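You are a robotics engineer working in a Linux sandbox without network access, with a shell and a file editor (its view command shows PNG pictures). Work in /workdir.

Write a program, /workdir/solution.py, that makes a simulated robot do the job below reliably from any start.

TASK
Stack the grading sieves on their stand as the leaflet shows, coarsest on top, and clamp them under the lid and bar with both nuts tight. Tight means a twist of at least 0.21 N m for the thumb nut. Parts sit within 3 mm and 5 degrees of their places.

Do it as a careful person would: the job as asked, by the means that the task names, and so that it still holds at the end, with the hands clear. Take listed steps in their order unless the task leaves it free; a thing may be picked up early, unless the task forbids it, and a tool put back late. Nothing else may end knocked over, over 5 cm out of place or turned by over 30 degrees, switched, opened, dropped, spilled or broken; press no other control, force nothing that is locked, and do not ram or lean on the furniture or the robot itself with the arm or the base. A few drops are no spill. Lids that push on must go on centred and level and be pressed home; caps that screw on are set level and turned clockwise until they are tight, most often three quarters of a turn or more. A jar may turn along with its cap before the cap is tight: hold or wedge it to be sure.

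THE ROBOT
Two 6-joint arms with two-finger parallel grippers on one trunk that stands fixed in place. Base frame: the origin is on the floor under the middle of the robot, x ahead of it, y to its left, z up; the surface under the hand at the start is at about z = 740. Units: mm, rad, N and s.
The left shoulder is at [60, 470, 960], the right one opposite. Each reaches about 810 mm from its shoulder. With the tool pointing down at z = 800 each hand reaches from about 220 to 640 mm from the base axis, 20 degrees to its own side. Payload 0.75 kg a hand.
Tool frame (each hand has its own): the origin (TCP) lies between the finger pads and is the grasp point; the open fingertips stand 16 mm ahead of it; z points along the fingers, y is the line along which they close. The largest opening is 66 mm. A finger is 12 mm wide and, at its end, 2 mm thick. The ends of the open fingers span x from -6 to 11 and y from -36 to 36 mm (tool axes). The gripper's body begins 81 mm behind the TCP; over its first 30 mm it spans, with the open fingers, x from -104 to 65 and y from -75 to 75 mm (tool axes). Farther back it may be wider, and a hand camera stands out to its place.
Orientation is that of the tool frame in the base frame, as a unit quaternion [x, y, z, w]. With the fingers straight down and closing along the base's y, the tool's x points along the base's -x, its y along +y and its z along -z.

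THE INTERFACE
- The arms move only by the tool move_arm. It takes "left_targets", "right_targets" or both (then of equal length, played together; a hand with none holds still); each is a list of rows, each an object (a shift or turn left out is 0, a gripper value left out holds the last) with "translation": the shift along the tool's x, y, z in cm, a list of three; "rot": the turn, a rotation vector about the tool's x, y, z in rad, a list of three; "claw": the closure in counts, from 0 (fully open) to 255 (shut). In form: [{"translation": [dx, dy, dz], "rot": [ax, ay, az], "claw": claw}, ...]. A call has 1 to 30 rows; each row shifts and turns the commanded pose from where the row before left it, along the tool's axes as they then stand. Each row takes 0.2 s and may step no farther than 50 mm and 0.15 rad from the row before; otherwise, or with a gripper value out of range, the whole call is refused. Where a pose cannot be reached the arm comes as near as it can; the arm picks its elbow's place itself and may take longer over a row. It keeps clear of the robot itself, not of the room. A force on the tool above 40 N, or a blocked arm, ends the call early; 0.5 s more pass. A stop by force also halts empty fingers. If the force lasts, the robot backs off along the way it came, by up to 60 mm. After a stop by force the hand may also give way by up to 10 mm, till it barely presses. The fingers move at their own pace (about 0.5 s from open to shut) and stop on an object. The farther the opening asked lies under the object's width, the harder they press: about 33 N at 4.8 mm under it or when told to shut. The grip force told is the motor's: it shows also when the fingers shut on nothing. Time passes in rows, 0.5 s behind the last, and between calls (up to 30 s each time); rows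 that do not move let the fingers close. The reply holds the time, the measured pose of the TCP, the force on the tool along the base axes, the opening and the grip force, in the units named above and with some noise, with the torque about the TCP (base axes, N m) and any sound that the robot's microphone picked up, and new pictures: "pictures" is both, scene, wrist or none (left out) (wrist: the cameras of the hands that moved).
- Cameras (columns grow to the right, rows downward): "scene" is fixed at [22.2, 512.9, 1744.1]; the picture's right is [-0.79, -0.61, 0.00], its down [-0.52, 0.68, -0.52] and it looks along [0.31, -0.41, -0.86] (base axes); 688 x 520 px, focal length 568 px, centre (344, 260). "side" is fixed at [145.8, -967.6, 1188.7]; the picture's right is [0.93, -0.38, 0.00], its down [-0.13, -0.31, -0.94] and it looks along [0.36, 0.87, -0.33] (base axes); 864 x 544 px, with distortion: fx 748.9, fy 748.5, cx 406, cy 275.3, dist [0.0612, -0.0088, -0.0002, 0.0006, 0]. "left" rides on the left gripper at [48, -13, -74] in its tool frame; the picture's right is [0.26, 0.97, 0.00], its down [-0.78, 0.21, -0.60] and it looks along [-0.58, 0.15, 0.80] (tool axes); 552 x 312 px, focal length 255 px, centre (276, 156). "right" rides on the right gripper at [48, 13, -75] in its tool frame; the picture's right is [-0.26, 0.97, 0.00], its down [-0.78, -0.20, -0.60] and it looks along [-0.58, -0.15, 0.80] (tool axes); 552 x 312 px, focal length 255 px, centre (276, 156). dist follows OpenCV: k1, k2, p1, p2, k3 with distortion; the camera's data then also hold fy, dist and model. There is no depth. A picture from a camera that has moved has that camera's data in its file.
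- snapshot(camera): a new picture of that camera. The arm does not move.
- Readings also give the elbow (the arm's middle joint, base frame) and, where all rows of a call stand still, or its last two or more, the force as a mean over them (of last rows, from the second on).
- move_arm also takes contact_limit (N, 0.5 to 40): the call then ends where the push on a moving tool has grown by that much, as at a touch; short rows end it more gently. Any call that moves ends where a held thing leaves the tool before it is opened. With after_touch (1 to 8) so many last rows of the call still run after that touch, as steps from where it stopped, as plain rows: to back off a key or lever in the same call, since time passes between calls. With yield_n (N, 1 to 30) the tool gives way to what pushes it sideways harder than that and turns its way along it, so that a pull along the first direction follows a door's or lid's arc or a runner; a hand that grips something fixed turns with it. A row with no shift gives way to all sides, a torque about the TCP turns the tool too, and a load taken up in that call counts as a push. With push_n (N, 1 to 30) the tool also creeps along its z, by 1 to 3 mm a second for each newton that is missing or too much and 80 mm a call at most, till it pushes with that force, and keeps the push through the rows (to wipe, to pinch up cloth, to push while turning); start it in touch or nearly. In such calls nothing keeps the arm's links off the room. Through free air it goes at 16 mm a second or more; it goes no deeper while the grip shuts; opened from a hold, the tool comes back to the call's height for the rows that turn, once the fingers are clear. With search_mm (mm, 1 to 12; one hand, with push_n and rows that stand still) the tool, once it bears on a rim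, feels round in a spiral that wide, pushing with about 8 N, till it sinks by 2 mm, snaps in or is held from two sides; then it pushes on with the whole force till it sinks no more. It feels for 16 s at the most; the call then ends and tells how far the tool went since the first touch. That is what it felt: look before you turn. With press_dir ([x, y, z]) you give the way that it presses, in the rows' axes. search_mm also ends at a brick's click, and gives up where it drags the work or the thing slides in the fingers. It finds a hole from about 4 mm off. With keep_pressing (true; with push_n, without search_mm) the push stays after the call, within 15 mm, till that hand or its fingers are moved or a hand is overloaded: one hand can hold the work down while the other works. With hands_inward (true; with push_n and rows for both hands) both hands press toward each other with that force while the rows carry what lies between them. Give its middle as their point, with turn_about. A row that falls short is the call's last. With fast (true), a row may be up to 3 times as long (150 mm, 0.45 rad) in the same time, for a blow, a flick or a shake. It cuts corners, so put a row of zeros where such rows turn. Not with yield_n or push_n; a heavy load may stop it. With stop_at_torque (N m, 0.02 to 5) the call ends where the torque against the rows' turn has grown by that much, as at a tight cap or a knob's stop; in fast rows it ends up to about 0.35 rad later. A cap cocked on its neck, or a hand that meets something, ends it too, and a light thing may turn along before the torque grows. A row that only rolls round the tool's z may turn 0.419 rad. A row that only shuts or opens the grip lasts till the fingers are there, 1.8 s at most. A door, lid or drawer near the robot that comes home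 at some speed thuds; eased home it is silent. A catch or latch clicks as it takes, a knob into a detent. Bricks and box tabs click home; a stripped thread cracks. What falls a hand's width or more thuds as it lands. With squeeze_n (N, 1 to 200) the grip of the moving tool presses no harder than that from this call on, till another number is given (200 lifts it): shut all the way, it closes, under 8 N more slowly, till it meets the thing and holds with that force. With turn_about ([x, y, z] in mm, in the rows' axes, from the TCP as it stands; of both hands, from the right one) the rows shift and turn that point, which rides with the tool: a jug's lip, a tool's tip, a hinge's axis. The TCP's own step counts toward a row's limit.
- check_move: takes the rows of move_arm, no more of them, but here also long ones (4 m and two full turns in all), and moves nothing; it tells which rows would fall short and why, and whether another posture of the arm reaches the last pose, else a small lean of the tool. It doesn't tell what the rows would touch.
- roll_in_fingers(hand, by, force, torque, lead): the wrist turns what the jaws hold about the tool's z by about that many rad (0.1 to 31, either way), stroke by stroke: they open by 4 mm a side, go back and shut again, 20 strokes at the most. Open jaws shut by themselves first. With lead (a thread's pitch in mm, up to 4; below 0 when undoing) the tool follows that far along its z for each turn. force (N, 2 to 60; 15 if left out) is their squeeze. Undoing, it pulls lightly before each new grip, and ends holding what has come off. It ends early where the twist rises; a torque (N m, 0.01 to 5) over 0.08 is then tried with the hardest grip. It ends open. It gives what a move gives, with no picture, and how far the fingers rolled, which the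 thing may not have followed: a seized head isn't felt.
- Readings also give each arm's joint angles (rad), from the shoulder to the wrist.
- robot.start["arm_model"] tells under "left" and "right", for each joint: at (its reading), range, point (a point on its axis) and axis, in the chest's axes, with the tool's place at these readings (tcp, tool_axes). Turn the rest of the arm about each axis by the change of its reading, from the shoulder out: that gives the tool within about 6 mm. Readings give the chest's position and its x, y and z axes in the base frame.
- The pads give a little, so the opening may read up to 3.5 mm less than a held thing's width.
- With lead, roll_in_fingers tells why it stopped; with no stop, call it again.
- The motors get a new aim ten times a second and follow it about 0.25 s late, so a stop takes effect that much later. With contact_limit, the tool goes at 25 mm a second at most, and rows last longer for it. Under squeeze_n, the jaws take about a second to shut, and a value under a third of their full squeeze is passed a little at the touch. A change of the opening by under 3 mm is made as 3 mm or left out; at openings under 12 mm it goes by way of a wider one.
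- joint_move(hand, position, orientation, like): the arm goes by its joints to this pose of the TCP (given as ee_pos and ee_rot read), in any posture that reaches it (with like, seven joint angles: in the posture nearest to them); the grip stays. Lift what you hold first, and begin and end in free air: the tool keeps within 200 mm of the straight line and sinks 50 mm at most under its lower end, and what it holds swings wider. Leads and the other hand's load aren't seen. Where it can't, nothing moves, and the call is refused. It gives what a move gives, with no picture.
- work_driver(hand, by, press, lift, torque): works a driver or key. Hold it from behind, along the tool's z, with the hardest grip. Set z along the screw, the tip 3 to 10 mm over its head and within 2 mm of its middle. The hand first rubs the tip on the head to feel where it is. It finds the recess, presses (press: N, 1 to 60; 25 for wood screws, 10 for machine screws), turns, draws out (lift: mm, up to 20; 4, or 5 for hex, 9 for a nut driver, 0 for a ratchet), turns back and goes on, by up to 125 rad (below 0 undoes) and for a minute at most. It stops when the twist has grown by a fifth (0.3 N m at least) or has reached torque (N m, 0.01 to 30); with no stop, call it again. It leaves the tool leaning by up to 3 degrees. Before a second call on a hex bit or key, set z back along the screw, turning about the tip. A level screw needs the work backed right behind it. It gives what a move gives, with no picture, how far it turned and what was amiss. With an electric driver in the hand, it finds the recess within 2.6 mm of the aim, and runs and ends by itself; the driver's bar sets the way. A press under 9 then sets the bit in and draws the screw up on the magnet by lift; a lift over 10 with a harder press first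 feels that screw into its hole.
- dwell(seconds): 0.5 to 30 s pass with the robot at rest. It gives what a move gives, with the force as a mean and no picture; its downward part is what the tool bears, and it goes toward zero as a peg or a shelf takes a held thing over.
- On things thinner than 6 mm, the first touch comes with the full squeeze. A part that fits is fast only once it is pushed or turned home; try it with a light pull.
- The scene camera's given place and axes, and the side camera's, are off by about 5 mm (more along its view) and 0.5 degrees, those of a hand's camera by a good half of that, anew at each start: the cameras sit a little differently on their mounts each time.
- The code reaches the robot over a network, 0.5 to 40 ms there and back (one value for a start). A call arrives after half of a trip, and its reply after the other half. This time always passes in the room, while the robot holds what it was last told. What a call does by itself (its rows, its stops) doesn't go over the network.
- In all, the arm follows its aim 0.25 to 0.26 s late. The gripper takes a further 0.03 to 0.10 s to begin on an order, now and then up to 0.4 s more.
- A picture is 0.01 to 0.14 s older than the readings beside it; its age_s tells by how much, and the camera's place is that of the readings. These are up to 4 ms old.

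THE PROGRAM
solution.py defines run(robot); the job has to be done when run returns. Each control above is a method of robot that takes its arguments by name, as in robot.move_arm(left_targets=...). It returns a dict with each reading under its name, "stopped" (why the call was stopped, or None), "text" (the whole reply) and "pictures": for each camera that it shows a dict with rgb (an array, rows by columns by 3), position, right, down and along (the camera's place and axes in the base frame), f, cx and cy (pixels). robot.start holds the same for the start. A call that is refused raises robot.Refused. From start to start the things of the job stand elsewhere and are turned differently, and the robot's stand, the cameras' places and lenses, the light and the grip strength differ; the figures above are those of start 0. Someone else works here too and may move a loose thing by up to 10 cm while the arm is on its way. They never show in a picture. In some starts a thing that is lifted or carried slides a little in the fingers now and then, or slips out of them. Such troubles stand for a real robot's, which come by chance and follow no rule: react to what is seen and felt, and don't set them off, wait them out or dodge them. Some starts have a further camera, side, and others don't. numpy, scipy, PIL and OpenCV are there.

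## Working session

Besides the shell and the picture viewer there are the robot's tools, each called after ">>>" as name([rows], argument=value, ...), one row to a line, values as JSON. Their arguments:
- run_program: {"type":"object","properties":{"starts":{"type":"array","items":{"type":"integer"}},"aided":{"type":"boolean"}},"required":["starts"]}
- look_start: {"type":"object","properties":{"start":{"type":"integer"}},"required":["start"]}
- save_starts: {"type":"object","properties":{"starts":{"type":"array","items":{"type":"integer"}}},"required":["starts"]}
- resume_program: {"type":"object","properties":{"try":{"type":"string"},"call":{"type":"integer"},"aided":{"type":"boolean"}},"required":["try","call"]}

Start 0 reads:
t: 0.0
left_ee_pos: [343.5, 76.2, 962.4]
left_ee_rot: [0.002, 1.0, 0.007, -0.006]
left_ft_force: [0.2, 0.3, -0.4]
left_moment: [0.0, 0.0, 0.04]
left_width: 66.0
left_grip_force: 0.0
left_joint angles: [0.946, 0.478, 0.0, 1.215, 0.002, 1.466, 0.942]
left_elbow: [171.9, 315.0, 1199.1]
right_ee_pos: [363.4, -205.8, 1046.7]
right_ee_rot: [-0.002, 1.0, -0.005, -0.005]
right_ft_force: [0.2, -0.2, 0.0]
right_moment: [-0.04, 0.01, -0.01]
right_width: 66.0
right_grip_force: 0.0
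right_joint angles: [0.717, 0.155, 0.0, 1.419, -0.002, 1.583, 0.712]
right_elbow: [139.0, -401.0, 1247.1]
chest position: [0.0, -0.2, 960.0]
chest axes: [[1.0, 0.0004, 0.0], [-0.0004, 1.0, 0.0], [0.0, 0.0, 1.0]]
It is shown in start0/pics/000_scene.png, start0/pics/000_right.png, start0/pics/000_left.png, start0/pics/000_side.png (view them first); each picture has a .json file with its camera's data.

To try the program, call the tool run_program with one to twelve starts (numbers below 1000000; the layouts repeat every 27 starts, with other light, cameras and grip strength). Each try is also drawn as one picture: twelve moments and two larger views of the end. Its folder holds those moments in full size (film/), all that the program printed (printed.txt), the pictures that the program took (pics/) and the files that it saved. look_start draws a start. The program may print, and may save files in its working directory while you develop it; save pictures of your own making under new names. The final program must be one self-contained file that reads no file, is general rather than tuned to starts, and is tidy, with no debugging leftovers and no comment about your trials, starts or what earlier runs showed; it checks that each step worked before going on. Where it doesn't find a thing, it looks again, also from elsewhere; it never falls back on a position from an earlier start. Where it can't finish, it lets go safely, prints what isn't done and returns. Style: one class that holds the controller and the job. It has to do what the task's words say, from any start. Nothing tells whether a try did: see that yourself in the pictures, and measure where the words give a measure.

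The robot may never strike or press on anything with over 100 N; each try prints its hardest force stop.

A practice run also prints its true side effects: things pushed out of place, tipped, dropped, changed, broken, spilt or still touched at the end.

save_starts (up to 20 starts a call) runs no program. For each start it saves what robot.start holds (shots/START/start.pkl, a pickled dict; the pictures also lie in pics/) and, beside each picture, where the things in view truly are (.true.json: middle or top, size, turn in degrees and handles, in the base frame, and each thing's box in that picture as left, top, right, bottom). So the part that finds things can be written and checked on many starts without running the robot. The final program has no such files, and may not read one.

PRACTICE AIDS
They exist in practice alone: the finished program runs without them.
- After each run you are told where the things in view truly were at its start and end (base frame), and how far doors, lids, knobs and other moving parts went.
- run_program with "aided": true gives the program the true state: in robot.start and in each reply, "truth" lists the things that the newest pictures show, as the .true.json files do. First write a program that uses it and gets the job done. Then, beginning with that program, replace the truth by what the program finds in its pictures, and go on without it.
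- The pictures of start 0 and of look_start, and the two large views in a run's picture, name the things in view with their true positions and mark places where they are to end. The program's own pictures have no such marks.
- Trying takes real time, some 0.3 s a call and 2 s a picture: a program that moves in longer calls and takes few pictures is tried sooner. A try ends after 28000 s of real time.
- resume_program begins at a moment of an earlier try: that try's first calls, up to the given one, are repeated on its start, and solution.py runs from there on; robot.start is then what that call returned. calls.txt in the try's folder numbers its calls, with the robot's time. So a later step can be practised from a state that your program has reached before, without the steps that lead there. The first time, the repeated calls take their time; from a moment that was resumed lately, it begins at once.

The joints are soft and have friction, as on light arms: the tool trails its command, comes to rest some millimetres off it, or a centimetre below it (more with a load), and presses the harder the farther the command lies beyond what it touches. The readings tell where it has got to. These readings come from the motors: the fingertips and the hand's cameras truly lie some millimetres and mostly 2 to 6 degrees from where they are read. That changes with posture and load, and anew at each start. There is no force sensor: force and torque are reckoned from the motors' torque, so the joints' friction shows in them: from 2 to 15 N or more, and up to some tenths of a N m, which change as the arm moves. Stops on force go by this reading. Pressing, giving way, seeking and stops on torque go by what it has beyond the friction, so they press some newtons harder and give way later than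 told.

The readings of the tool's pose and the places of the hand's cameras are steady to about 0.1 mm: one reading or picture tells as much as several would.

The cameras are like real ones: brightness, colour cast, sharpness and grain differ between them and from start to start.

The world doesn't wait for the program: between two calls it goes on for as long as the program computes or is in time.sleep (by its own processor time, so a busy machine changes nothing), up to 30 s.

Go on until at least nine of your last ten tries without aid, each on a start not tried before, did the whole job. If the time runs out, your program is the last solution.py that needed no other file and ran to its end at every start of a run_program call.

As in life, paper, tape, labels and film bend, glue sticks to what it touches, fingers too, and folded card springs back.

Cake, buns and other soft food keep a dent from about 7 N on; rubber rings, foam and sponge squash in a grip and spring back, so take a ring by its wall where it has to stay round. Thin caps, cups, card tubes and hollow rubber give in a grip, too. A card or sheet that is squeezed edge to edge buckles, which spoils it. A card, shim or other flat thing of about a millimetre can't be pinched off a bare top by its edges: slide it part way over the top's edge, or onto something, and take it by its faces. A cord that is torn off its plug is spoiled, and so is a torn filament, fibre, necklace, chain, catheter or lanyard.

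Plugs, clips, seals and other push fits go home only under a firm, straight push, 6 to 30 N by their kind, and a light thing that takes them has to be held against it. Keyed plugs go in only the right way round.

```bash
cd /workdir; ls -laR . | head -50; cat start0/pics/*.json; nproc; free -g; python3 -c "import numpy, scipy, cv2, PIL; print(numpy.__version__, scipy.__version__, cv2.__version__)"; python3 --version
```

```text
.:
total 16
drwxr-xr-x  4 agent agent 4096 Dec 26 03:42 .
drwxr-xr-x 22 root  root  4096 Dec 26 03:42 ..
drwxr-xr-x  2 agent agent 4096 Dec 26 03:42 pics
drwxr-xr-x  3 agent agent 4096 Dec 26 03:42 start0

./pics:
total 8
drwxr-xr-x 2 agent agent 4096 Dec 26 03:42 .
drwxr-xr-x 4 agent agent 4096 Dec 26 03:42 ..

./start0:
total 12
drwxr-xr-x 3 agent agent 4096 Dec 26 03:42 .
drwxr-xr-x 4 agent agent 4096 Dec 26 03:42 ..
drwxr-xr-x 2 agent agent 4096 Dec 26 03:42 pics

./start0/pics:
total 1656
drwxr-xr-x 2 agent agent   4096 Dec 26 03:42 .
drwxr-xr-x 3 agent agent   4096 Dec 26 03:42 ..
-rw-r--r-- 1 agent agent    194 Jan  1  1970 000_left.json
-rw-r--r-- 1 agent agent 274818 Jan  1  1970 000_left.png
-rw-r--r-- 1 agent agent    199 Jan  1  1970 000_right.json
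-rw-r--r-- 1 agent agent 278360 Jan  1  1970 000_right.png
-rw-r--r-- 1 agent agent    196 Jan  1  1970 000_scene.json
-rw-r--r-- 1 agent agent 499964 Jan  1  1970 000_scene.png
-rw-r--r-- 1 agent agent    276 Jan  1  1970 000_side.json
-rw-r--r-- 1 agent agent 609068 Jan  1  1970 000_side.png
{"position": [297.0, 62.2, 1037.5], "right": [-0.2523, 0.9676, 0.0149], "down": [0.7828, 0.1951, 0.591], "along": [0.5689, 0.1607, -0.8066], "f": 255.0, "cx": 276.0, "cy": 156.0, "age_s": 0.047}{"position": [314.4, -191.4, 1121.3], "right": [0.2527, 0.9674, -0.0131], "down": [0.7817, -0.1961, 0.5921], "along": [0.5702, -0.1599, -0.8058], "f": 255.0, "cx": 276.0, "cy": 156.0, "age_s": 0.048}{"position": [22.2, 512.9, 1744.1], "right": [-0.7935, -0.6086, 0.0], "down": [-0.5209, 0.6791, -0.5171], "along": [0.3147, -0.4103, -0.8559], "f": 567.9, "cx": 344.0, "cy": 260.0, "age_s": 0.041}{"position": [145.8, -967.6, 1188.7], "right": [0.9251, -0.3796, 0.0], "down": [-0.1255, -0.3058, -0.9438], "along": [0.3583, 0.8731, -0.3305], "f": 748.9, "cx": 406.0, "cy": 275.3, "fy": 748.5, "dist": [0.0612, -0.0088, -0.0002, 0.0006, 0], "model": "radial", "age_s": 0.025}2
               total        used        free      shared  buff/cache   available
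Mem:               3           0           3           0           0           3
Swap:              0           0           0
2.3.5 1.16.1 4.12.0
Python 3.13.15
```

View /workdir/start0/pics/000_scene.png

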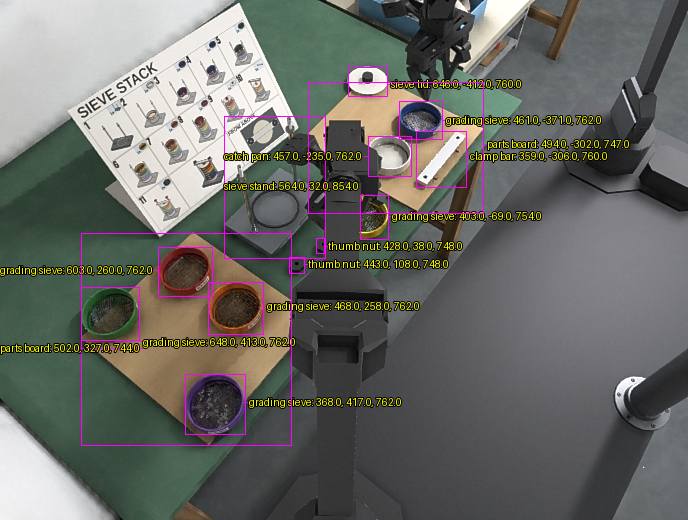

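View /workdir/start0/pics/000_side.png

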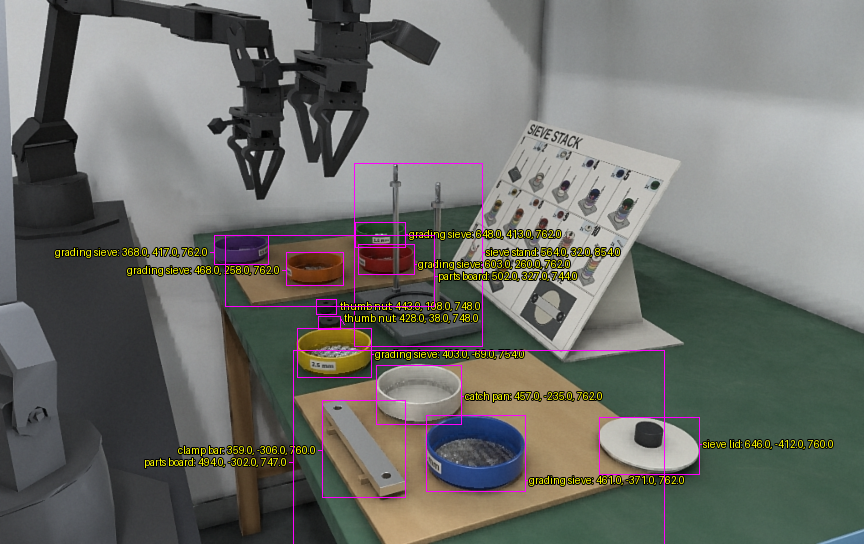

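View /workdir/start0/pics/000_left.png

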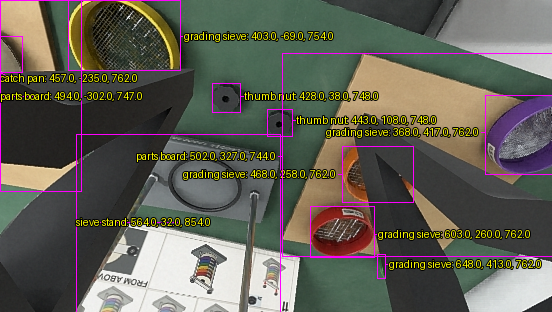

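View /workdir/start0/pics/000_right.png

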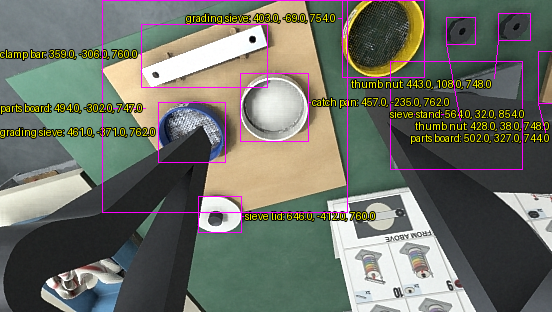

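>>> save_starts(starts=[0,1,2,3,4,5,6,7,8,9,10,11,12,13,14,15,16,17,18,19])

```text
shots/0: start.pkl, pics/000_scene.true.json, pics/000_right.true.json, pics/000_left.true.json, pics/000_side.true.json
shots/1: start.pkl, pics/000_scene.true.json, pics/000_right.true.json, pics/000_left.true.json, pics/000_side.true.json
shots/2: start.pkl, pics/000_scene.true.json, pics/000_right.true.json, pics/000_left.true.json, pics/000_side.true.json
shots/3: start.pkl, pics/000_scene.true.json, pics/000_right.true.json, pics/000_left.true.json, pics/000_side.true.json
shots/4: start.pkl, pics/000_scene.true.json, pics/000_right.true.json, pics/000_left.true.json, pics/000_side.true.json
shots/5: start.pkl, pics/000_scene.true.json, pics/000_right.true.json, pics/000_left.true.json, pics/000_side.true.json
shots/6: start.pkl, pics/000_scene.true.json, pics/000_right.true.json, pics/000_left.true.json, pics/000_side.true.json
shots/7: start.pkl, pics/000_scene.true.json, pics/000_right.true.json, pics/000_left.true.json, pics/000_side.true.json
shots/8: start.pkl, pics/000_scene.true.json, pics/000_right.true.json, pics/000_left.true.json, pics/000_side.true.json
shots/9: start.pkl, pics/000_scene.true.json, pics/000_right.true.json, pics/000_left.true.json, pics/000_side.true.json
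shots/10: start.pkl, pics/000_scene.true.json, pics/000_right.true.json, pics/000_left.true.json, pics/000_side.true.json
shots/11: start.pkl, pics/000_scene.true.json, pics/000_right.true.json, pics/000_left.true.json, pics/000_side.true.json
shots/12: start.pkl, pics/000_scene.true.json, pics/000_right.true.json, pics/000_left.true.json, pics/000_side.true.json
shots/13: start.pkl, pics/000_scene.true.json, pics/000_right.true.json, pics/000_left.true.json, pics/000_side.true.json
shots/14: start.pkl, pics/000_scene.true.json, pics/000_right.true.json, pics/000_left.true.json, pics/000_side.true.json
shots/15: start.pkl, pics/000_scene.true.json, pics/000_right.true.json, pics/000_left.true.json, pics/000_side.true.json
shots/16: start.pkl, pics/000_scene.true.json, pics/000_right.true.json, pics/000_left.true.json, pics/000_side.true.json
shots/17: start.pkl, pics/000_scene.true.json, pics/000_right.true.json, pics/000_left.true.json, pics/000_side.true.json
shots/18: start.pkl, pics/000_scene.true.json, pics/000_right.true.json, pics/000_left.true.json, pics/000_side.true.json
shots/19: start.pkl, pics/000_scene.true.json, pics/000_right.true.json, pics/000_left.true.json, pics/000_side.true.json
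```

>>> save_starts(starts=[20,21,22,23,24,25,26,27,28,29,30,31,32,33,34,35,36,37,38,39])

```text
shots/20: start.pkl, pics/000_scene.true.json, pics/000_right.true.json, pics/000_left.true.json, pics/000_side.true.json
shots/21: start.pkl, pics/000_scene.true.json, pics/000_right.true.json, pics/000_left.true.json, pics/000_side.true.json
shots/22: start.pkl, pics/000_scene.true.json, pics/000_right.true.json, pics/000_left.true.json, pics/000_side.true.json
shots/23: start.pkl, pics/000_scene.true.json, pics/000_right.true.json, pics/000_left.true.json, pics/000_side.true.json
shots/24: start.pkl, pics/000_scene.true.json, pics/000_right.true.json, pics/000_left.true.json, pics/000_side.true.json
shots/25: start.pkl, pics/000_scene.true.json, pics/000_right.true.json, pics/000_left.true.json, pics/000_side.true.json
shots/26: start.pkl, pics/000_scene.true.json, pics/000_right.true.json, pics/000_left.true.json, pics/000_side.true.json
shots/27: start.pkl, pics/000_scene.true.json, pics/000_right.true.json, pics/000_left.true.json, pics/000_side.true.json
shots/28: start.pkl, pics/000_scene.true.json, pics/000_right.true.json, pics/000_left.true.json, pics/000_side.true.json
shots/29: start.pkl, pics/000_scene.true.json, pics/000_right.true.json, pics/000_left.true.json, pics/000_side.true.json
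shots/30: start.pkl, pics/000_scene.true.json, pics/000_right.true.json, pics/000_left.true.json, pics/000_side.true.json
shots/31: start.pkl, pics/000_scene.true.json, pics/000_right.true.json, pics/000_left.true.json, pics/000_side.true.json
shots/32: start.pkl, pics/000_scene.true.json, pics/000_right.true.json, pics/000_left.true.json, pics/000_side.true.json
shots/33: start.pkl, pics/000_scene.true.json, pics/000_right.true.json, pics/000_left.true.json, pics/000_side.true.json
shots/34: start.pkl, pics/000_scene.true.json, pics/000_right.true.json, pics/000_left.true.json, pics/000_side.true.json
shots/35: start.pkl, pics/000_scene.true.json, pics/000_right.true.json, pics/000_left.true.json, pics/000_side.true.json
shots/36: start.pkl, pics/000_scene.true.json, pics/000_right.true.json, pics/000_left.true.json, pics/000_side.true.json
shots/37: start.pkl, pics/000_scene.true.json, pics/000_right.true.json, pics/000_left.true.json, pics/000_side.true.json
shots/38: start.pkl, pics/000_scene.true.json, pics/000_right.true.json, pics/000_left.true.json, pics/000_side.true.json
shots/39: start.pkl, pics/000_scene.true.json, pics/000_right.true.json, pics/000_left.true.json, pics/000_side.true.json
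```

```bash
cd /workdir; ls -R shots/0; python3 -c "
import json,pickle
for c in ['scene','side','left']:
    print(c); 
    d=json.load(open(f'shots/0/pics/000_{c}.true.json'))
    for t in (d if isinstance(d,list) else [d]): print(t)
s=pickle.load(open('shots/0/start.pkl','rb'))
for k,v in s.items():
    if k=='pictures':
        for c,p in v.items(): print(c,{a:(b if a!='rgb' else b.shape) for a,b in p.items()})
    else: print(k,v)
"
```

```text
shots/0:
pics
start.pkl

shots/0/pics:
000_left.json
000_left.png
000_left.true.json
000_right.json
000_right.png
000_right.true.json
000_scene.json
000_scene.png
000_scene.true.json
000_side.json
000_side.png
000_side.true.json
scene
{'time_s': 0.0, 'things': [{'name': 'sieve stand', 'centre': [564.0, 32.0, 854.0], 'size': [190.0, 130.0, 229.0], 'yaw': -87.0, 'tilt': 0, 'foot_top_z': [740.0, 969.0], 'box': [224, 116, 325, 258]}, {'name': 'catch pan', 'centre': [457.0, -235.0, 762.0], 'size': [98.0, 98.0, 29.0], 'yaw': -88.0, 'tilt': 0, 'foot_top_z': [748.0, 777.0], 'box': [368, 136, 411, 176]}, {'name': 'grading sieve', 'centre': [368.0, 417.0, 762.0], 'size': [98.0, 98.0, 29.0], 'yaw': -130.0, 'tilt': 0, 'foot_top_z': [748.0, 777.0], 'box': [185, 374, 245, 434]}, {'name': 'grading sieve', 'centre': [461.0, -371.0, 762.0], 'size': [98.0, 98.0, 29.0], 'yaw': -88.0, 'tilt': 0, 'foot_top_z': [748.0, 777.0], 'box': [399, 101, 442, 139]}, {'name': 'grading sieve', 'centre': [648.0, 413.0, 762.0], 'size': [98.0, 98.0, 29.0], 'yaw': 162.0, 'tilt': 0, 'foot_top_z': [748.0, 777.0], 'box': [81, 287, 139, 340]}, {'name': 'grading sieve', 'centre': [403.0, -69.0, 754.0], 'size': [98.0, 98.0, 29.0], 'yaw': -35.0, 'tilt': 0, 'foot_top_z': [740.0, 769.0], 'box': [360, 195, 388, 239]}, {'name': 'grading sieve', 'centre': [468.0, 258.0, 762.0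], 'size': [98.0, 98.0, 29.0], 'yaw': -89.0, 'tilt': 0, 'foot_top_z': [748.0, 777.0], 'box': [208, 282, 263, 334]}, {'name': 'grading sieve', 'centre': [603.0, 260.0, 762.0], 'size': [98.0, 98.0, 29.0], 'yaw': -89.0, 'tilt': 0, 'foot_top_z': [748.0, 777.0], 'box': [158, 247, 212, 296]}, {'name': 'sieve lid', 'centre': [646.0, -412.0, 760.0], 'size': [100.0, 100.0, 25.0], 'yaw': 40.0, 'tilt': 0, 'foot_top_z': [748.0, 773.0], 'box': [348, 67, 387, 96]}, {'name': 'clamp bar', 'centre': [359.0, -306.0, 760.0], 'size': [176.0, 26.0, 10.0], 'yaw': -88.0, 'tilt': 0, 'foot_top_z': [755.0, 765.0], 'box': [416, 131, 466, 187]}, {'name': 'thumb nut', 'centre': [443.0, 108.0, 748.0], 'size': [31.0, 31.0, 16.0], 'yaw': -97.0, 'tilt': 0, 'foot_top_z': [740.0, 756.0], 'box': [289, 257, 304, 273]}, {'name': 'thumb nut', 'centre': [428.0, 38.0, 748.0], 'size': [31.0, 31.0, 16.0], 'yaw': -37.0, 'tilt': 0, 'foot_top_z': [740.0, 756.0], 'box': [316, 238, 324, 253]}, {'name': 'parts board', 'centre': [494.0, -302.0, 747.0], 'size': [300.0, 330.0, 15.0], 'yaw': -88.0, 'tilt': 0, 'foot_top_z': [740.0, 755.0], 'box': [308, 82, 483, 213]}, {'name': 'parts board', 'centre': [502.0, 327.0, 744.0], 'size': [300.0, 330.0, 8.0], 'yaw': -89.0, 'tilt': 0, 'foot_top_z': [740.0, 748.0], 'box': [81, 233, 291, 445]}]}
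side
{'time_s': 0.0, 'things': [{'name': 'sieve stand', 'centre': [564.0, 32.0, 854.0], 'size': [190.0, 130.0, 229.0], 'yaw': -87.0, 'tilt': 0, 'foot_top_z': [740.0, 969.0], 'box': [354, 163, 482, 346]}, {'name': 'catch pan', 'centre': [457.0, -235.0, 762.0], 'size': [98.0, 98.0, 29.0], 'yaw': -88.0, 'tilt': 0, 'foot_top_z': [748.0, 777.0], 'box': [376, 365, 461, 424]}, {'name': 'grading sieve', 'centre': [368.0, 417.0, 762.0], 'size': [98.0, 98.0, 29.0], 'yaw': -130.0, 'tilt': 0, 'foot_top_z': [748.0, 777.0], 'box': [214, 235, 268, 264]}, {'name': 'grading sieve', 'centre': [461.0, -371.0, 762.0], 'size': [98.0, 98.0, 29.0], 'yaw': -88.0, 'tilt': 0, 'foot_top_z': [748.0, 777.0], 'box': [426, 415, 525, 491]}, {'name': 'grading sieve', 'centre': [648.0, 413.0, 762.0], 'size': [98.0, 98.0, 29.0], 'yaw': 162.0, 'tilt': 0, 'foot_top_z': [748.0, 777.0], 'box': [355, 222, 405, 247]}, {'name': 'grading sieve', 'centre': [403.0, -69.0, 754.0], 'size': [98.0, 98.0, 29.0], 'yaw': -35.0, 'tilt': 0, 'foot_top_z': [740.0, 769.0], 'box': [297, 328, 371, 377]}, {'name': 'grading sieve', 'centre': [468.0, 258.0, 762.0], 'size': [98.0, 98.0, 29.0], 'yaw': -89.0, 'tilt': 0, 'foot_top_z': [748.0, 777.0], 'box': [286, 252, 343, 285]}, {'name': 'grading sieve', 'centre': [603.0, 260.0, 762.0], 'size': [98.0, 98.0, 29.0], 'yaw': -89.0, 'tilt': 0, 'foot_top_z': [748.0, 777.0], 'box': [358, 244, 414, 274]}, {'name': 'sieve lid', 'centre': [646.0, -412.0, 760.0], 'size': [100.0, 100.0, 25.0], 'yaw': 40.0, 'tilt': 0, 'foot_top_z': [748.0, 773.0], 'box': [599, 417, 699, 474]}, {'name': 'clamp bar', 'centre': [359.0, -306.0, 760.0], 'size': [176.0, 26.0, 10.0], 'yaw': -88.0, 'tilt': 0, 'foot_top_z': [755.0, 765.0], 'box': [322, 400, 405, 497]}, {'name': 'thumb nut', 'centre': [443.0, 108.0, 748.0],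 'size': [31.0, 31.0, 16.0], 'yaw': -97.0, 'tilt': 0, 'foot_top_z': [740.0, 756.0], 'box': [316, 299, 336, 314]}, {'name': 'thumb nut', 'centre': [428.0, 38.0, 748.0], 'size': [31.0, 31.0, 16.0], 'yaw': -37.0, 'tilt': 0, 'foot_top_z': [740.0, 756.0], 'box': [318, 316, 340, 329]}, {'name': 'parts board', 'centre': [494.0, -302.0, 747.0], 'size': [300.0, 330.0, 15.0], 'yaw': -88.0, 'tilt': 0, 'foot_top_z': [740.0, 755.0], 'box': [293, 350, 664, 557]}, {'name': 'parts board', 'centre': [502.0, 327.0, 744.0], 'size': [300.0, 330.0, 8.0], 'yaw': -89.0, 'tilt': 0, 'foot_top_z': [740.0, 748.0], 'box': [225, 235, 434, 306]}]}
left
{'time_s': 0.0, 'things': [{'name': 'sieve stand', 'centre': [564.0, 32.0, 854.0], 'size': [190.0, 130.0, 229.0], 'yaw': -87.0, 'tilt': 0, 'foot_top_z': [740.0, 969.0], 'box': [76, 134, 280, 312]}, {'name': 'catch pan', 'centre': [457.0, -235.0, 762.0], 'size': [98.0, 98.0, 29.0], 'yaw': -88.0, 'tilt': 0, 'foot_top_z': [748.0, 777.0], 'box': [0, 36, 22, 72]}, {'name': 'grading sieve', 'centre': [368.0, 417.0, 762.0], 'size': [98.0, 98.0, 29.0], 'yaw': -130.0, 'tilt': 0, 'foot_top_z': [748.0, 777.0], 'box': [485, 95, 552, 174]}, {'name': 'grading sieve', 'centre': [461.0, -371.0, 762.0], 'size': [98.0, 98.0, 29.0], 'yaw': -88.0, 'tilt': 0, 'foot_top_z': [748.0, 777.0]}, {'name': 'grading sieve', 'centre': [648.0, 413.0, 762.0], 'size': [98.0, 98.0, 29.0], 'yaw': 162.0, 'tilt': 0, 'foot_top_z': [748.0, 777.0], 'box': [377, 254, 385, 278]}, {'name': 'grading sieve', 'centre': [403.0, -69.0, 754.0], 'size': [98.0, 98.0, 29.0], 'yaw': -35.0, 'tilt': 0, 'foot_top_z': [740.0, 769.0], 'box': [68, 0, 180, 70]}, {'name': 'grading sieve', 'centre': [468.0, 258.0, 762.0], 'size': [98.0, 98.0, 29.0], 'yaw': -89.0, 'tilt': 0, 'foot_top_z': [748.0, 777.0], 'box': [342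, 146, 413, 202]}, {'name': 'grading sieve', 'centre': [603.0, 260.0, 762.0], 'size': [98.0, 98.0, 29.0], 'yaw': -89.0, 'tilt': 0, 'foot_top_z': [748.0, 777.0], 'box': [310, 206, 374, 257]}, {'name': 'sieve lid', 'centre': [646.0, -412.0, 760.0], 'size': [100.0, 100.0, 25.0], 'yaw': 40.0, 'tilt': 0, 'foot_top_z': [748.0, 773.0]}, {'name': 'clamp bar', 'centre': [359.0, -306.0, 760.0], 'size': [176.0, 26.0, 10.0], 'yaw': -88.0, 'tilt': 0, 'foot_top_z': [755.0, 765.0]}, {'name': 'thumb nut', 'centre': [443.0, 108.0, 748.0], 'size': [31.0, 31.0, 16.0], 'yaw': -97.0, 'tilt': 0, 'foot_top_z': [740.0, 756.0], 'box': [267, 109, 292, 136]}, {'name': 'thumb nut', 'centre': [428.0, 38.0, 748.0], 'size': [31.0, 31.0, 16.0], 'yaw': -37.0, 'tilt': 0, 'foot_top_z': [740.0, 756.0], 'box': [212, 83, 240, 112]}, {'name': 'parts board', 'centre': [494.0, -302.0, 747.0], 'size': [300.0, 330.0, 15.0], 'yaw': -88.0, 'tilt': 0, 'foot_top_z': [740.0, 755.0], 'box': [0, 0, 81, 191]}, {'name': 'parts board', 'centre': [502.0, 327.0, 744.0], 'size': [300.0, 330.0, 8.0], 'yaw': -89.0, 'tilt': 0, 'foot_top_z': [740.0, 748.0], 'box': [282, 53, 552, 256]}]}
stopped None
text t: 0.0
left_ee_pos: [343.5, 76.2, 962.4]
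left_ee_rot: [0.002, 1.0, 0.007, -0.006]
left_ft_force: [0.2, 0.3, -0.4]
left_moment: [0.0, 0.0, 0.04]
left_width: 66.0
left_grip_force: 0.0
left_joint angles: [0.946, 0.478, 0.0, 1.215, 0.002, 1.466, 0.942]
left_elbow: [171.9, 315.0, 1199.1]
right_ee_pos: [363.4, -205.8, 1046.7]
right_ee_rot: [-0.002, 1.0, -0.005, -0.005]
right_ft_force: [0.2, -0.2, 0.0]
right_moment: [-0.04, 0.01, -0.01]
right_width: 66.0
right_grip_force: 0.0
right_joint angles: [0.717, 0.155, 0.0, 1.419, -0.002, 1.583, 0.712]
right_elbow: [139.0, -401.0, 1247.1]
chest position: [0.0, -0.2, 960.0]
chest axes: [[1.0, 0.0004, 0.0], [-0.0004, 1.0, 0.0], [0.0, 0.0, 1.0]]
t 0.0
left_ee_pos [343.5, 76.2, 962.4]
left_ee_rot [0.002, 1.0, 0.007, -0.006]
left_ft_force [0.2, 0.3, -0.4]
left_moment [0.0, 0.0, 0.04]
left_width 66.0
left_grip_force 0.0
left_joint angles [0.946, 0.478, 0.0, 1.215, 0.002, 1.466, 0.942]
left_elbow [171.9, 315.0, 1199.1]
right_ee_pos [363.4, -205.8, 1046.7]
right_ee_rot [-0.002, 1.0, -0.005, -0.005]
right_ft_force [0.2, -0.2, 0.0]
right_moment [-0.04, 0.01, -0.01]
right_width 66.0
right_grip_force 0.0
right_joint angles [0.717, 0.155, 0.0, 1.419, -0.002, 1.583, 0.712]
right_elbow [139.0, -401.0, 1247.1]
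chest position [0.0, -0.2, 960.0]
chest axes [[1.0, 0.0004, 0.0], [-0.0004, 1.0, 0.0], [0.0, 0.0, 1.0]]
scene {'position': array([  22.2,  512.9, 1744.1]), 'right': array([-0.7935, -0.6086,  0.    ]), 'down': array([-0.5209,  0.6791, -0.5171]), 'along': array([ 0.3147, -0.4103, -0.8559]), 'f': 567.9, 'cx': 344.0, 'cy': 260.0, 'age_s': 0.041, 'rgb': (520, 688, 3)}
right {'position': array([ 314.4, -191.4, 1121.3]), 'right': array([ 0.2527,  0.9674, -0.0131]), 'down': array([ 0.7817, -0.1961,  0.5921]), 'along': array([ 0.5702, -0.1599, -0.8058]), 'f': 255.0, 'cx': 276.0, 'cy': 156.0, 'age_s': 0.048, 'rgb': (312, 552, 3)}
left {'position': array([ 297. ,   62.2, 1037.5]), 'right': array([-0.2523,  0.9676,  0.0149]), 'down': array([0.7828, 0.1951, 0.591 ]), 'along': array([ 0.5689,  0.1607, -0.8066]), 'f': 255.0, 'cx': 276.0, 'cy': 156.0, 'age_s': 0.047, 'rgb': (312, 552, 3)}
side {'position': array([ 145.8, -967.6, 1188.7]), 'right': array([ 0.9251, -0.3796,  0.    ]), 'down': array([-0.1255, -0.3058, -0.9438]), 'along': array([ 0.3583,  0.8731, -0.3305]), 'f': 748.9, 'cx': 406.0, 'cy': 275.3, 'fy': 748.5, 'dist': array([ 0.0612, -0.0088, -0.0002,  0.0006,  0.    ]), 'model': 'radial', 'age_s': 0.025, 'rgb': (544, 864, 3)}
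arm_model {'left': {'at': [0.94614, 0.47874, 0.0, 1.21475, 0.00227, 1.46608, 0.94195], 'range': [[-3.05433, 3.05433], [-1.81514, 1.22173], [0.0, 0.0], [0.03491, 3.10669], [-3.05433, 3.05433], [-1.8326, 2.19911], [-3.05433, 3.05433]], 'point': [[60.0, 470.0, -48.0], [60.0, 470.0, 0.0], [60.0, 470.0, 0.0], [171.7, 315.0, 238.9], [287.8, 154.0, 214.4], [345.9, 73.5, 202.2], [344.6, 74.9, 97.4]], 'axis': [[0.0, 0.0, -1.0], [0.8111, 0.5849, 0.0], [0.0, 0.0, 0.0], [0.8111, 0.5849, 0.0], [-0.5805, 0.805, 0.1223], [0.811, 0.5851, -0.0022], [0.0123, -0.0132, 0.9998]], 'slides': [False, False, False, False, False, False, False], 'tcp': [343.5, 76.2, 2.5], 'tool_axes': [[-0.9999, 0.003, 0.0115], [0.0032, 0.9999, 0.0132], [-0.0115, 0.0132, -0.9998]]}, 'right': {'at': [0.71698, 0.15499, 0.0, 1.4186, -0.00105, 1.58319, 0.71227], 'range': [[-3.05433, 3.05433], [-1.81514, 1.22173], [0.0, 0.0], [0.03491, 3.10669], [-3.05433, 3.05433], [-1.8326, 2.19911], [-3.05433, 3.05433]], 'point': [[60.0, -470.0, -48.1], [60.0, -470.0, 0.0], [60.0, -470.0, 0.0], [139.2, -400.9, 287.2], [290.0, -269.5, 286.7], [365.4, -203.8, 286.4], [364.3, -204.9, 181.7]], 'axis': [[0.0, 0.0, 1.0], [-0.6571, 0.7538, 0.0], [0.0, 0.0, 0.0], [-0.6571, 0.7538, 0.0], [0.7538, 0.6571, -0.0026], [-0.6571, 0.7538, -0.0011], [-0.0107, -0.0107, -0.9999]], 'slides': [False, False, False, False, False, False, False], 'tcp': [363.3, -205.9, 86.7], 'tool_axes': [[-0.9999, -0.0039, 0.0099], [-0.004, 0.9999, -0.0106], [-0.0099, -0.0107, -0.9999]]}}
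```

```bash
cd /workdir; mkdir -p v; cat > tools.py <<'E'
import pickle, json, numpy as np, cv2
from PIL import Image
def load(n): return pickle.load(open(f'/workdir/shots/{n}/start.pkl','rb'))
def truth(n,c='scene'): return json.load(open(f'/workdir/shots/{n}/pics/000_{c}.true.json'))['things']
def save(name,rgb): Image.fromarray(np.ascontiguousarray(rgb).astype(np.uint8)).save(f'/workdir/v/{name}.png')
def up(rgb,k,interp=cv2.INTER_CUBIC): return cv2.resize(rgb,None,fx=k,fy=k,interpolation=interp)
def grid(ims,cols):
    h=max(i.shape[0] for i in ims); w=max(i.shape[1] for i in ims)
    rows=(len(ims)+cols-1)//cols
    out=np.zeros((rows*h,cols*w,3),np.uint8)
    for k,i in enumerate(ims):
        r,c=divmod(k,cols); out[r*h:r*h+i.shape[0],c*w:c*w+i.shape[1]]=i
    return out
def label(im,t):
    im=np.ascontiguousarray(im); cv2.putText(im,str(t),(4,18),0,0.6,(255,0,255),2); return im
E
python3 -c "
from tools import *
s=load(0)
save('a',up(s['pictures']['scene']['rgb'][0:260,50:330],4))
save('b',up(s['pictures']['side']['rgb'][100:544,280:720],3))
save('c',grid([label(load(n)['pictures']['scene']['rgb'],n) for n in range(6)],3))
for n in range(40):
    s=load(n); print(n,list(s['pictures']),s['pictures']['scene']['position'],s['pictures']['scene']['f'],s['pictures']['scene']['rgb'].shape,s['left_ee_pos'],s['right_ee_pos'],s['chest position'])
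"
```

```text
0 ['scene', 'right', 'left', 'side'] [  22.2  512.9 1744.1] 567.9 (520, 688, 3) [343.5, 76.2, 962.4] [363.4, -205.8, 1046.7] [0.0, -0.2, 960.0]
1 ['scene', 'right', 'left', 'side'] [ 456.7 -683.6 1660.2] 465.7 (520, 688, 3) [332.8, 117.2, 984.1] [301.6, -184.6, 1088.9] [0.0, 0.1, 959.8]
2 ['scene', 'right', 'left', 'side'] [-266.9 -906.6 2286.9] 714.3 (520, 688, 3) [339.4, 95.9, 1040.0] [386.3, -275.9, 1044.4] [-0.0, 0.2, 959.9]
3 ['scene', 'right', 'left', 'side'] [ 605.4 -831.  1971.7] 672.0 (520, 688, 3) [351.4, 21.1, 961.4] [433.6, -327.8, 1023.1] [0.2, -0.0, 960.0]
4 ['scene', 'right', 'left', 'side'] [  699.1 -1132.   2222. ] 714.3 (520, 688, 3) [272.4, 96.3, 1060.0] [349.7, -228.5, 1078.1] [-0.0, -0.1, 960.1]
5 ['scene', 'right', 'left', 'side'] [ 187.7 -847.7 1412.3] 656.7 (520, 688, 3) [283.2, 55.0, 1062.0] [349.4, -228.6, 1043.8] [0.2, -0.2, 960.0]
6 ['scene', 'right', 'left', 'side'] [ 151.5 -794.8 1455.2] 654.4 (520, 688, 3) [385.4, 157.4, 962.0] [319.1, -150.8, 1047.7] [-0.2, 0.2, 960.1]
7 ['scene', 'right', 'left', 'side'] [ 185.7 -690.  1505. ] 689.0 (520, 688, 3) [321.5, 146.4, 1035.6] [267.5, -107.8, 1072.8] [-0.1, 0.0, 959.9]
8 ['scene', 'right', 'left', 'side'] [ 607.9 -776.6 1491.5] 514.9 (520, 688, 3) [344.6, 73.9, 990.3] [361.4, -208.2, 1007.6] [-0.0, -0.1, 960.2]
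9 ['scene', 'right', 'left', 'side'] [ 658.8 -598.4 1446.6] 551.7 (520, 688, 3) [349.7, 227.6, 1058.6] [350.7, -40.2, 1014.0] [0.1, 0.0, 959.9]
10 ['scene', 'right', 'left', 'side'] [ 712.9 -794.  1492.1] 510.4 (520, 688, 3) [400.5, 112.4, 962.2] [364.2, -203.7, 1041.0] [0.2, 0.0, 960.1]
11 ['scene', 'right', 'left', 'side'] [ 576.3 -591.9 1644.7] 496.2 (520, 688, 3) [272.3, 97.7, 1078.8] [335.1, -109.6, 1036.3] [0.1, 0.1, 959.9]
12 ['scene', 'right', 'left', 'side'] [ -422.8 -1052.8  2048.1] 714.3 (520, 688, 3) [380.3, 170.0, 986.2] [274.8, -88.2, 1053.9] [-0.2, 0.0, 960.0]
13 ['scene', 'right', 'left', 'side'] [ 167.4 -784.6 1411.5] 685.2 (520, 688, 3) [344.2, 77.1, 1033.2] [305.8, -177.4, 1063.5] [0.0, -0.1, 959.9]
14 ['scene', 'right', 'left', 'side'] [ 684.8 -849.5 1812.8] 714.3 (520, 688, 3) [317.1, 156.8, 1046.4] [278.6, -73.4, 1060.2] [0.1, 0.2, 959.9]
15 ['scene', 'right', 'left', 'side'] [ 697.9 -377.4 1754.4] 550.6 (520, 688, 3) [267.0, 111.3, 1065.3] [392.2, -138.6, 963.1] [-0.1, 0.3, 960.1]
16 ['scene', 'right', 'left', 'side'] [ 737.8 -523.7 1528. ] 521.5 (520, 688, 3) [309.2, 171.0, 1075.9] [346.5, -62.2, 962.3] [-0.1, -0.1, 960.2]
17 ['scene', 'right', 'left', 'side'] [ 745.7 -663.7 1560.8] 491.5 (520, 688, 3) [279.1, 71.8, 1085.2] [267.5, -108.3, 1071.6] [-0.1, 0.1, 960.1]
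18 ['scene', 'right', 'left', 'side'] [ 276.6 -561.2 1658.1] 547.5 (520, 688, 3) [402.4, 277.0, 1046.2] [282.4, -59.9, 1057.9] [-0.1, -0.0, 960.0]
19 ['scene', 'right', 'left', 'side'] [ 552.9 -724.8 1649.2] 500.7 (520, 688, 3) [282.5, 57.0, 1060.9] [261.6, -122.5, 1076.1] [0.0, -0.1, 959.9]
20 ['scene', 'right', 'left', 'side'] [ 418.7 -752.9 1540.1] 507.2 (520, 688, 3) [338.2, 100.8, 1043.0] [265.7, -112.8, 1083.8] [0.1, -0.0, 960.2]
21 ['scene', 'right', 'left', 'side'] [-203.  -950.7 2239.2] 714.3 (520, 688, 3) [348.7, 46.7, 961.4] [411.4, -330.5, 1011.5] [-0.1, -0.1, 960.1]
22 ['scene', 'right', 'left', 'side'] [ -11.7 -931.1 1927.6] 714.3 (520, 688, 3) [337.6, 102.4, 1008.7] [340.0, -242.8, 1072.5] [0.0, -0.2, 959.8]
23 ['scene', 'right', 'left', 'side'] [ -23.3 -678.9 2047.9] 714.3 (520, 688, 3) [344.6, 70.6, 1030.0] [349.3, -228.9, 1030.9] [-0.1, -0.0, 960.1]
24 ['scene', 'right', 'left', 'side'] [  703.2 -1073.2  2124. ] 714.3 (520, 688, 3) [351.1, 226.4, 988.2] [278.6, -77.3, 1066.6] [0.2, 0.2, 960.0]
25 ['scene', 'right', 'left', 'side'] [-255.2 -890.6 2288.3] 714.3 (520, 688, 3) [274.7, 89.9, 1072.0] [315.4, -158.6, 1059.6] [-0.1, -0.0, 960.0]
26 ['scene', 'right', 'left', 'side'] [ 727.4 -677.5 1586.6] 476.0 (520, 688, 3) [280.0, 69.1, 1064.6] [401.0, -307.6, 1009.7] [-0.0, -0.1, 960.1]
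27 ['scene', 'right', 'left', 'side'] [ 545.9 -659.6 1718.5] 488.1 (520, 688, 3) [279.0, 72.4, 1053.2] [312.3, -165.5, 1091.3] [-0.1, -0.1, 959.8]
28 ['scene', 'right', 'left', 'side'] [ 501.5 -568.3 1749.7] 447.5 (520, 688, 3) [343.3, 81.8, 1040.4] [268.2, -107.3, 1073.4] [0.1, -0.1, 960.0]
29 ['scene', 'right', 'left', 'side'] [ 615.6 -804.8 1484.8] 512.6 (520, 688, 3) [277.5, 80.4, 1052.0] [340.7, -240.9, 1060.2] [0.1, -0.1, 960.1]
30 ['scene', 'right', 'left', 'side'] [ -348.8 -1105.2  2107.6] 714.3 (520, 688, 3) [347.3, 58.3, 997.0] [407.7, -336.7, 1069.4] [0.1, -0.1, 960.0]
31 ['scene', 'right', 'left', 'side'] [ 553.  -768.9 1519.8] 569.9 (520, 688, 3) [345.6, 69.1, 1024.2] [313.2, -163.6, 1044.6] [0.1, -0.1, 960.0]
32 ['scene', 'right', 'left', 'side'] [ 749.9 -814.1 1442.3] 526.8 (520, 688, 3) [334.2, 113.4, 987.0] [394.4, -253.6, 1024.7] [0.0, 0.1, 959.9]
33 ['scene', 'right', 'left', 'side'] [ 710.5 -756.3 1451.4] 554.6 (520, 688, 3) [343.7, 75.4, 1010.7] [309.3, -170.3, 1071.5] [-0.0, 0.2, 959.9]
34 ['scene', 'right', 'left', 'side'] [ 859.3 -687.5 1470.1] 528.0 (520, 688, 3) [322.0, 145.2, 1025.7] [331.7, -119.4, 1011.1] [0.1, -0.1, 960.1]
35 ['scene', 'right', 'left', 'side'] [ 876.5 -694.4 1435.7] 551.9 (520, 688, 3) [348.7, 47.6, 961.1] [422.7, -264.4, 1022.8] [-0.0, 0.0, 959.9]
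36 ['scene', 'right', 'left', 'side'] [ 160.3 -305.8 1783.3] 606.9 (520, 688, 3) [353.7, 221.5, 1050.7] [349.1, -47.6, 962.4] [0.1, 0.0, 959.9]
37 ['scene', 'right', 'left', 'side'] [ 659.7 -588.7 1735.3] 476.6 (520, 688, 3) [349.3, 43.2, 1004.5] [307.4, -174.3, 1075.3] [0.0, -0.1, 960.1]
38 ['scene', 'right', 'left', 'side'] [ -113.3 -1073.6  2126.7] 714.3 (520, 688, 3) [367.8, 197.2, 1017.1] [325.8, -136.3, 1046.1] [-0.0, 0.0, 960.0]
39 ['scene', 'right', 'left', 'side'] [-260.6 -840.1 1738.3] 714.3 (520, 688, 3) [368.9, 194.6, 1023.2] [332.6, -116.9, 994.1] [0.1, -0.1, 960.1]
```

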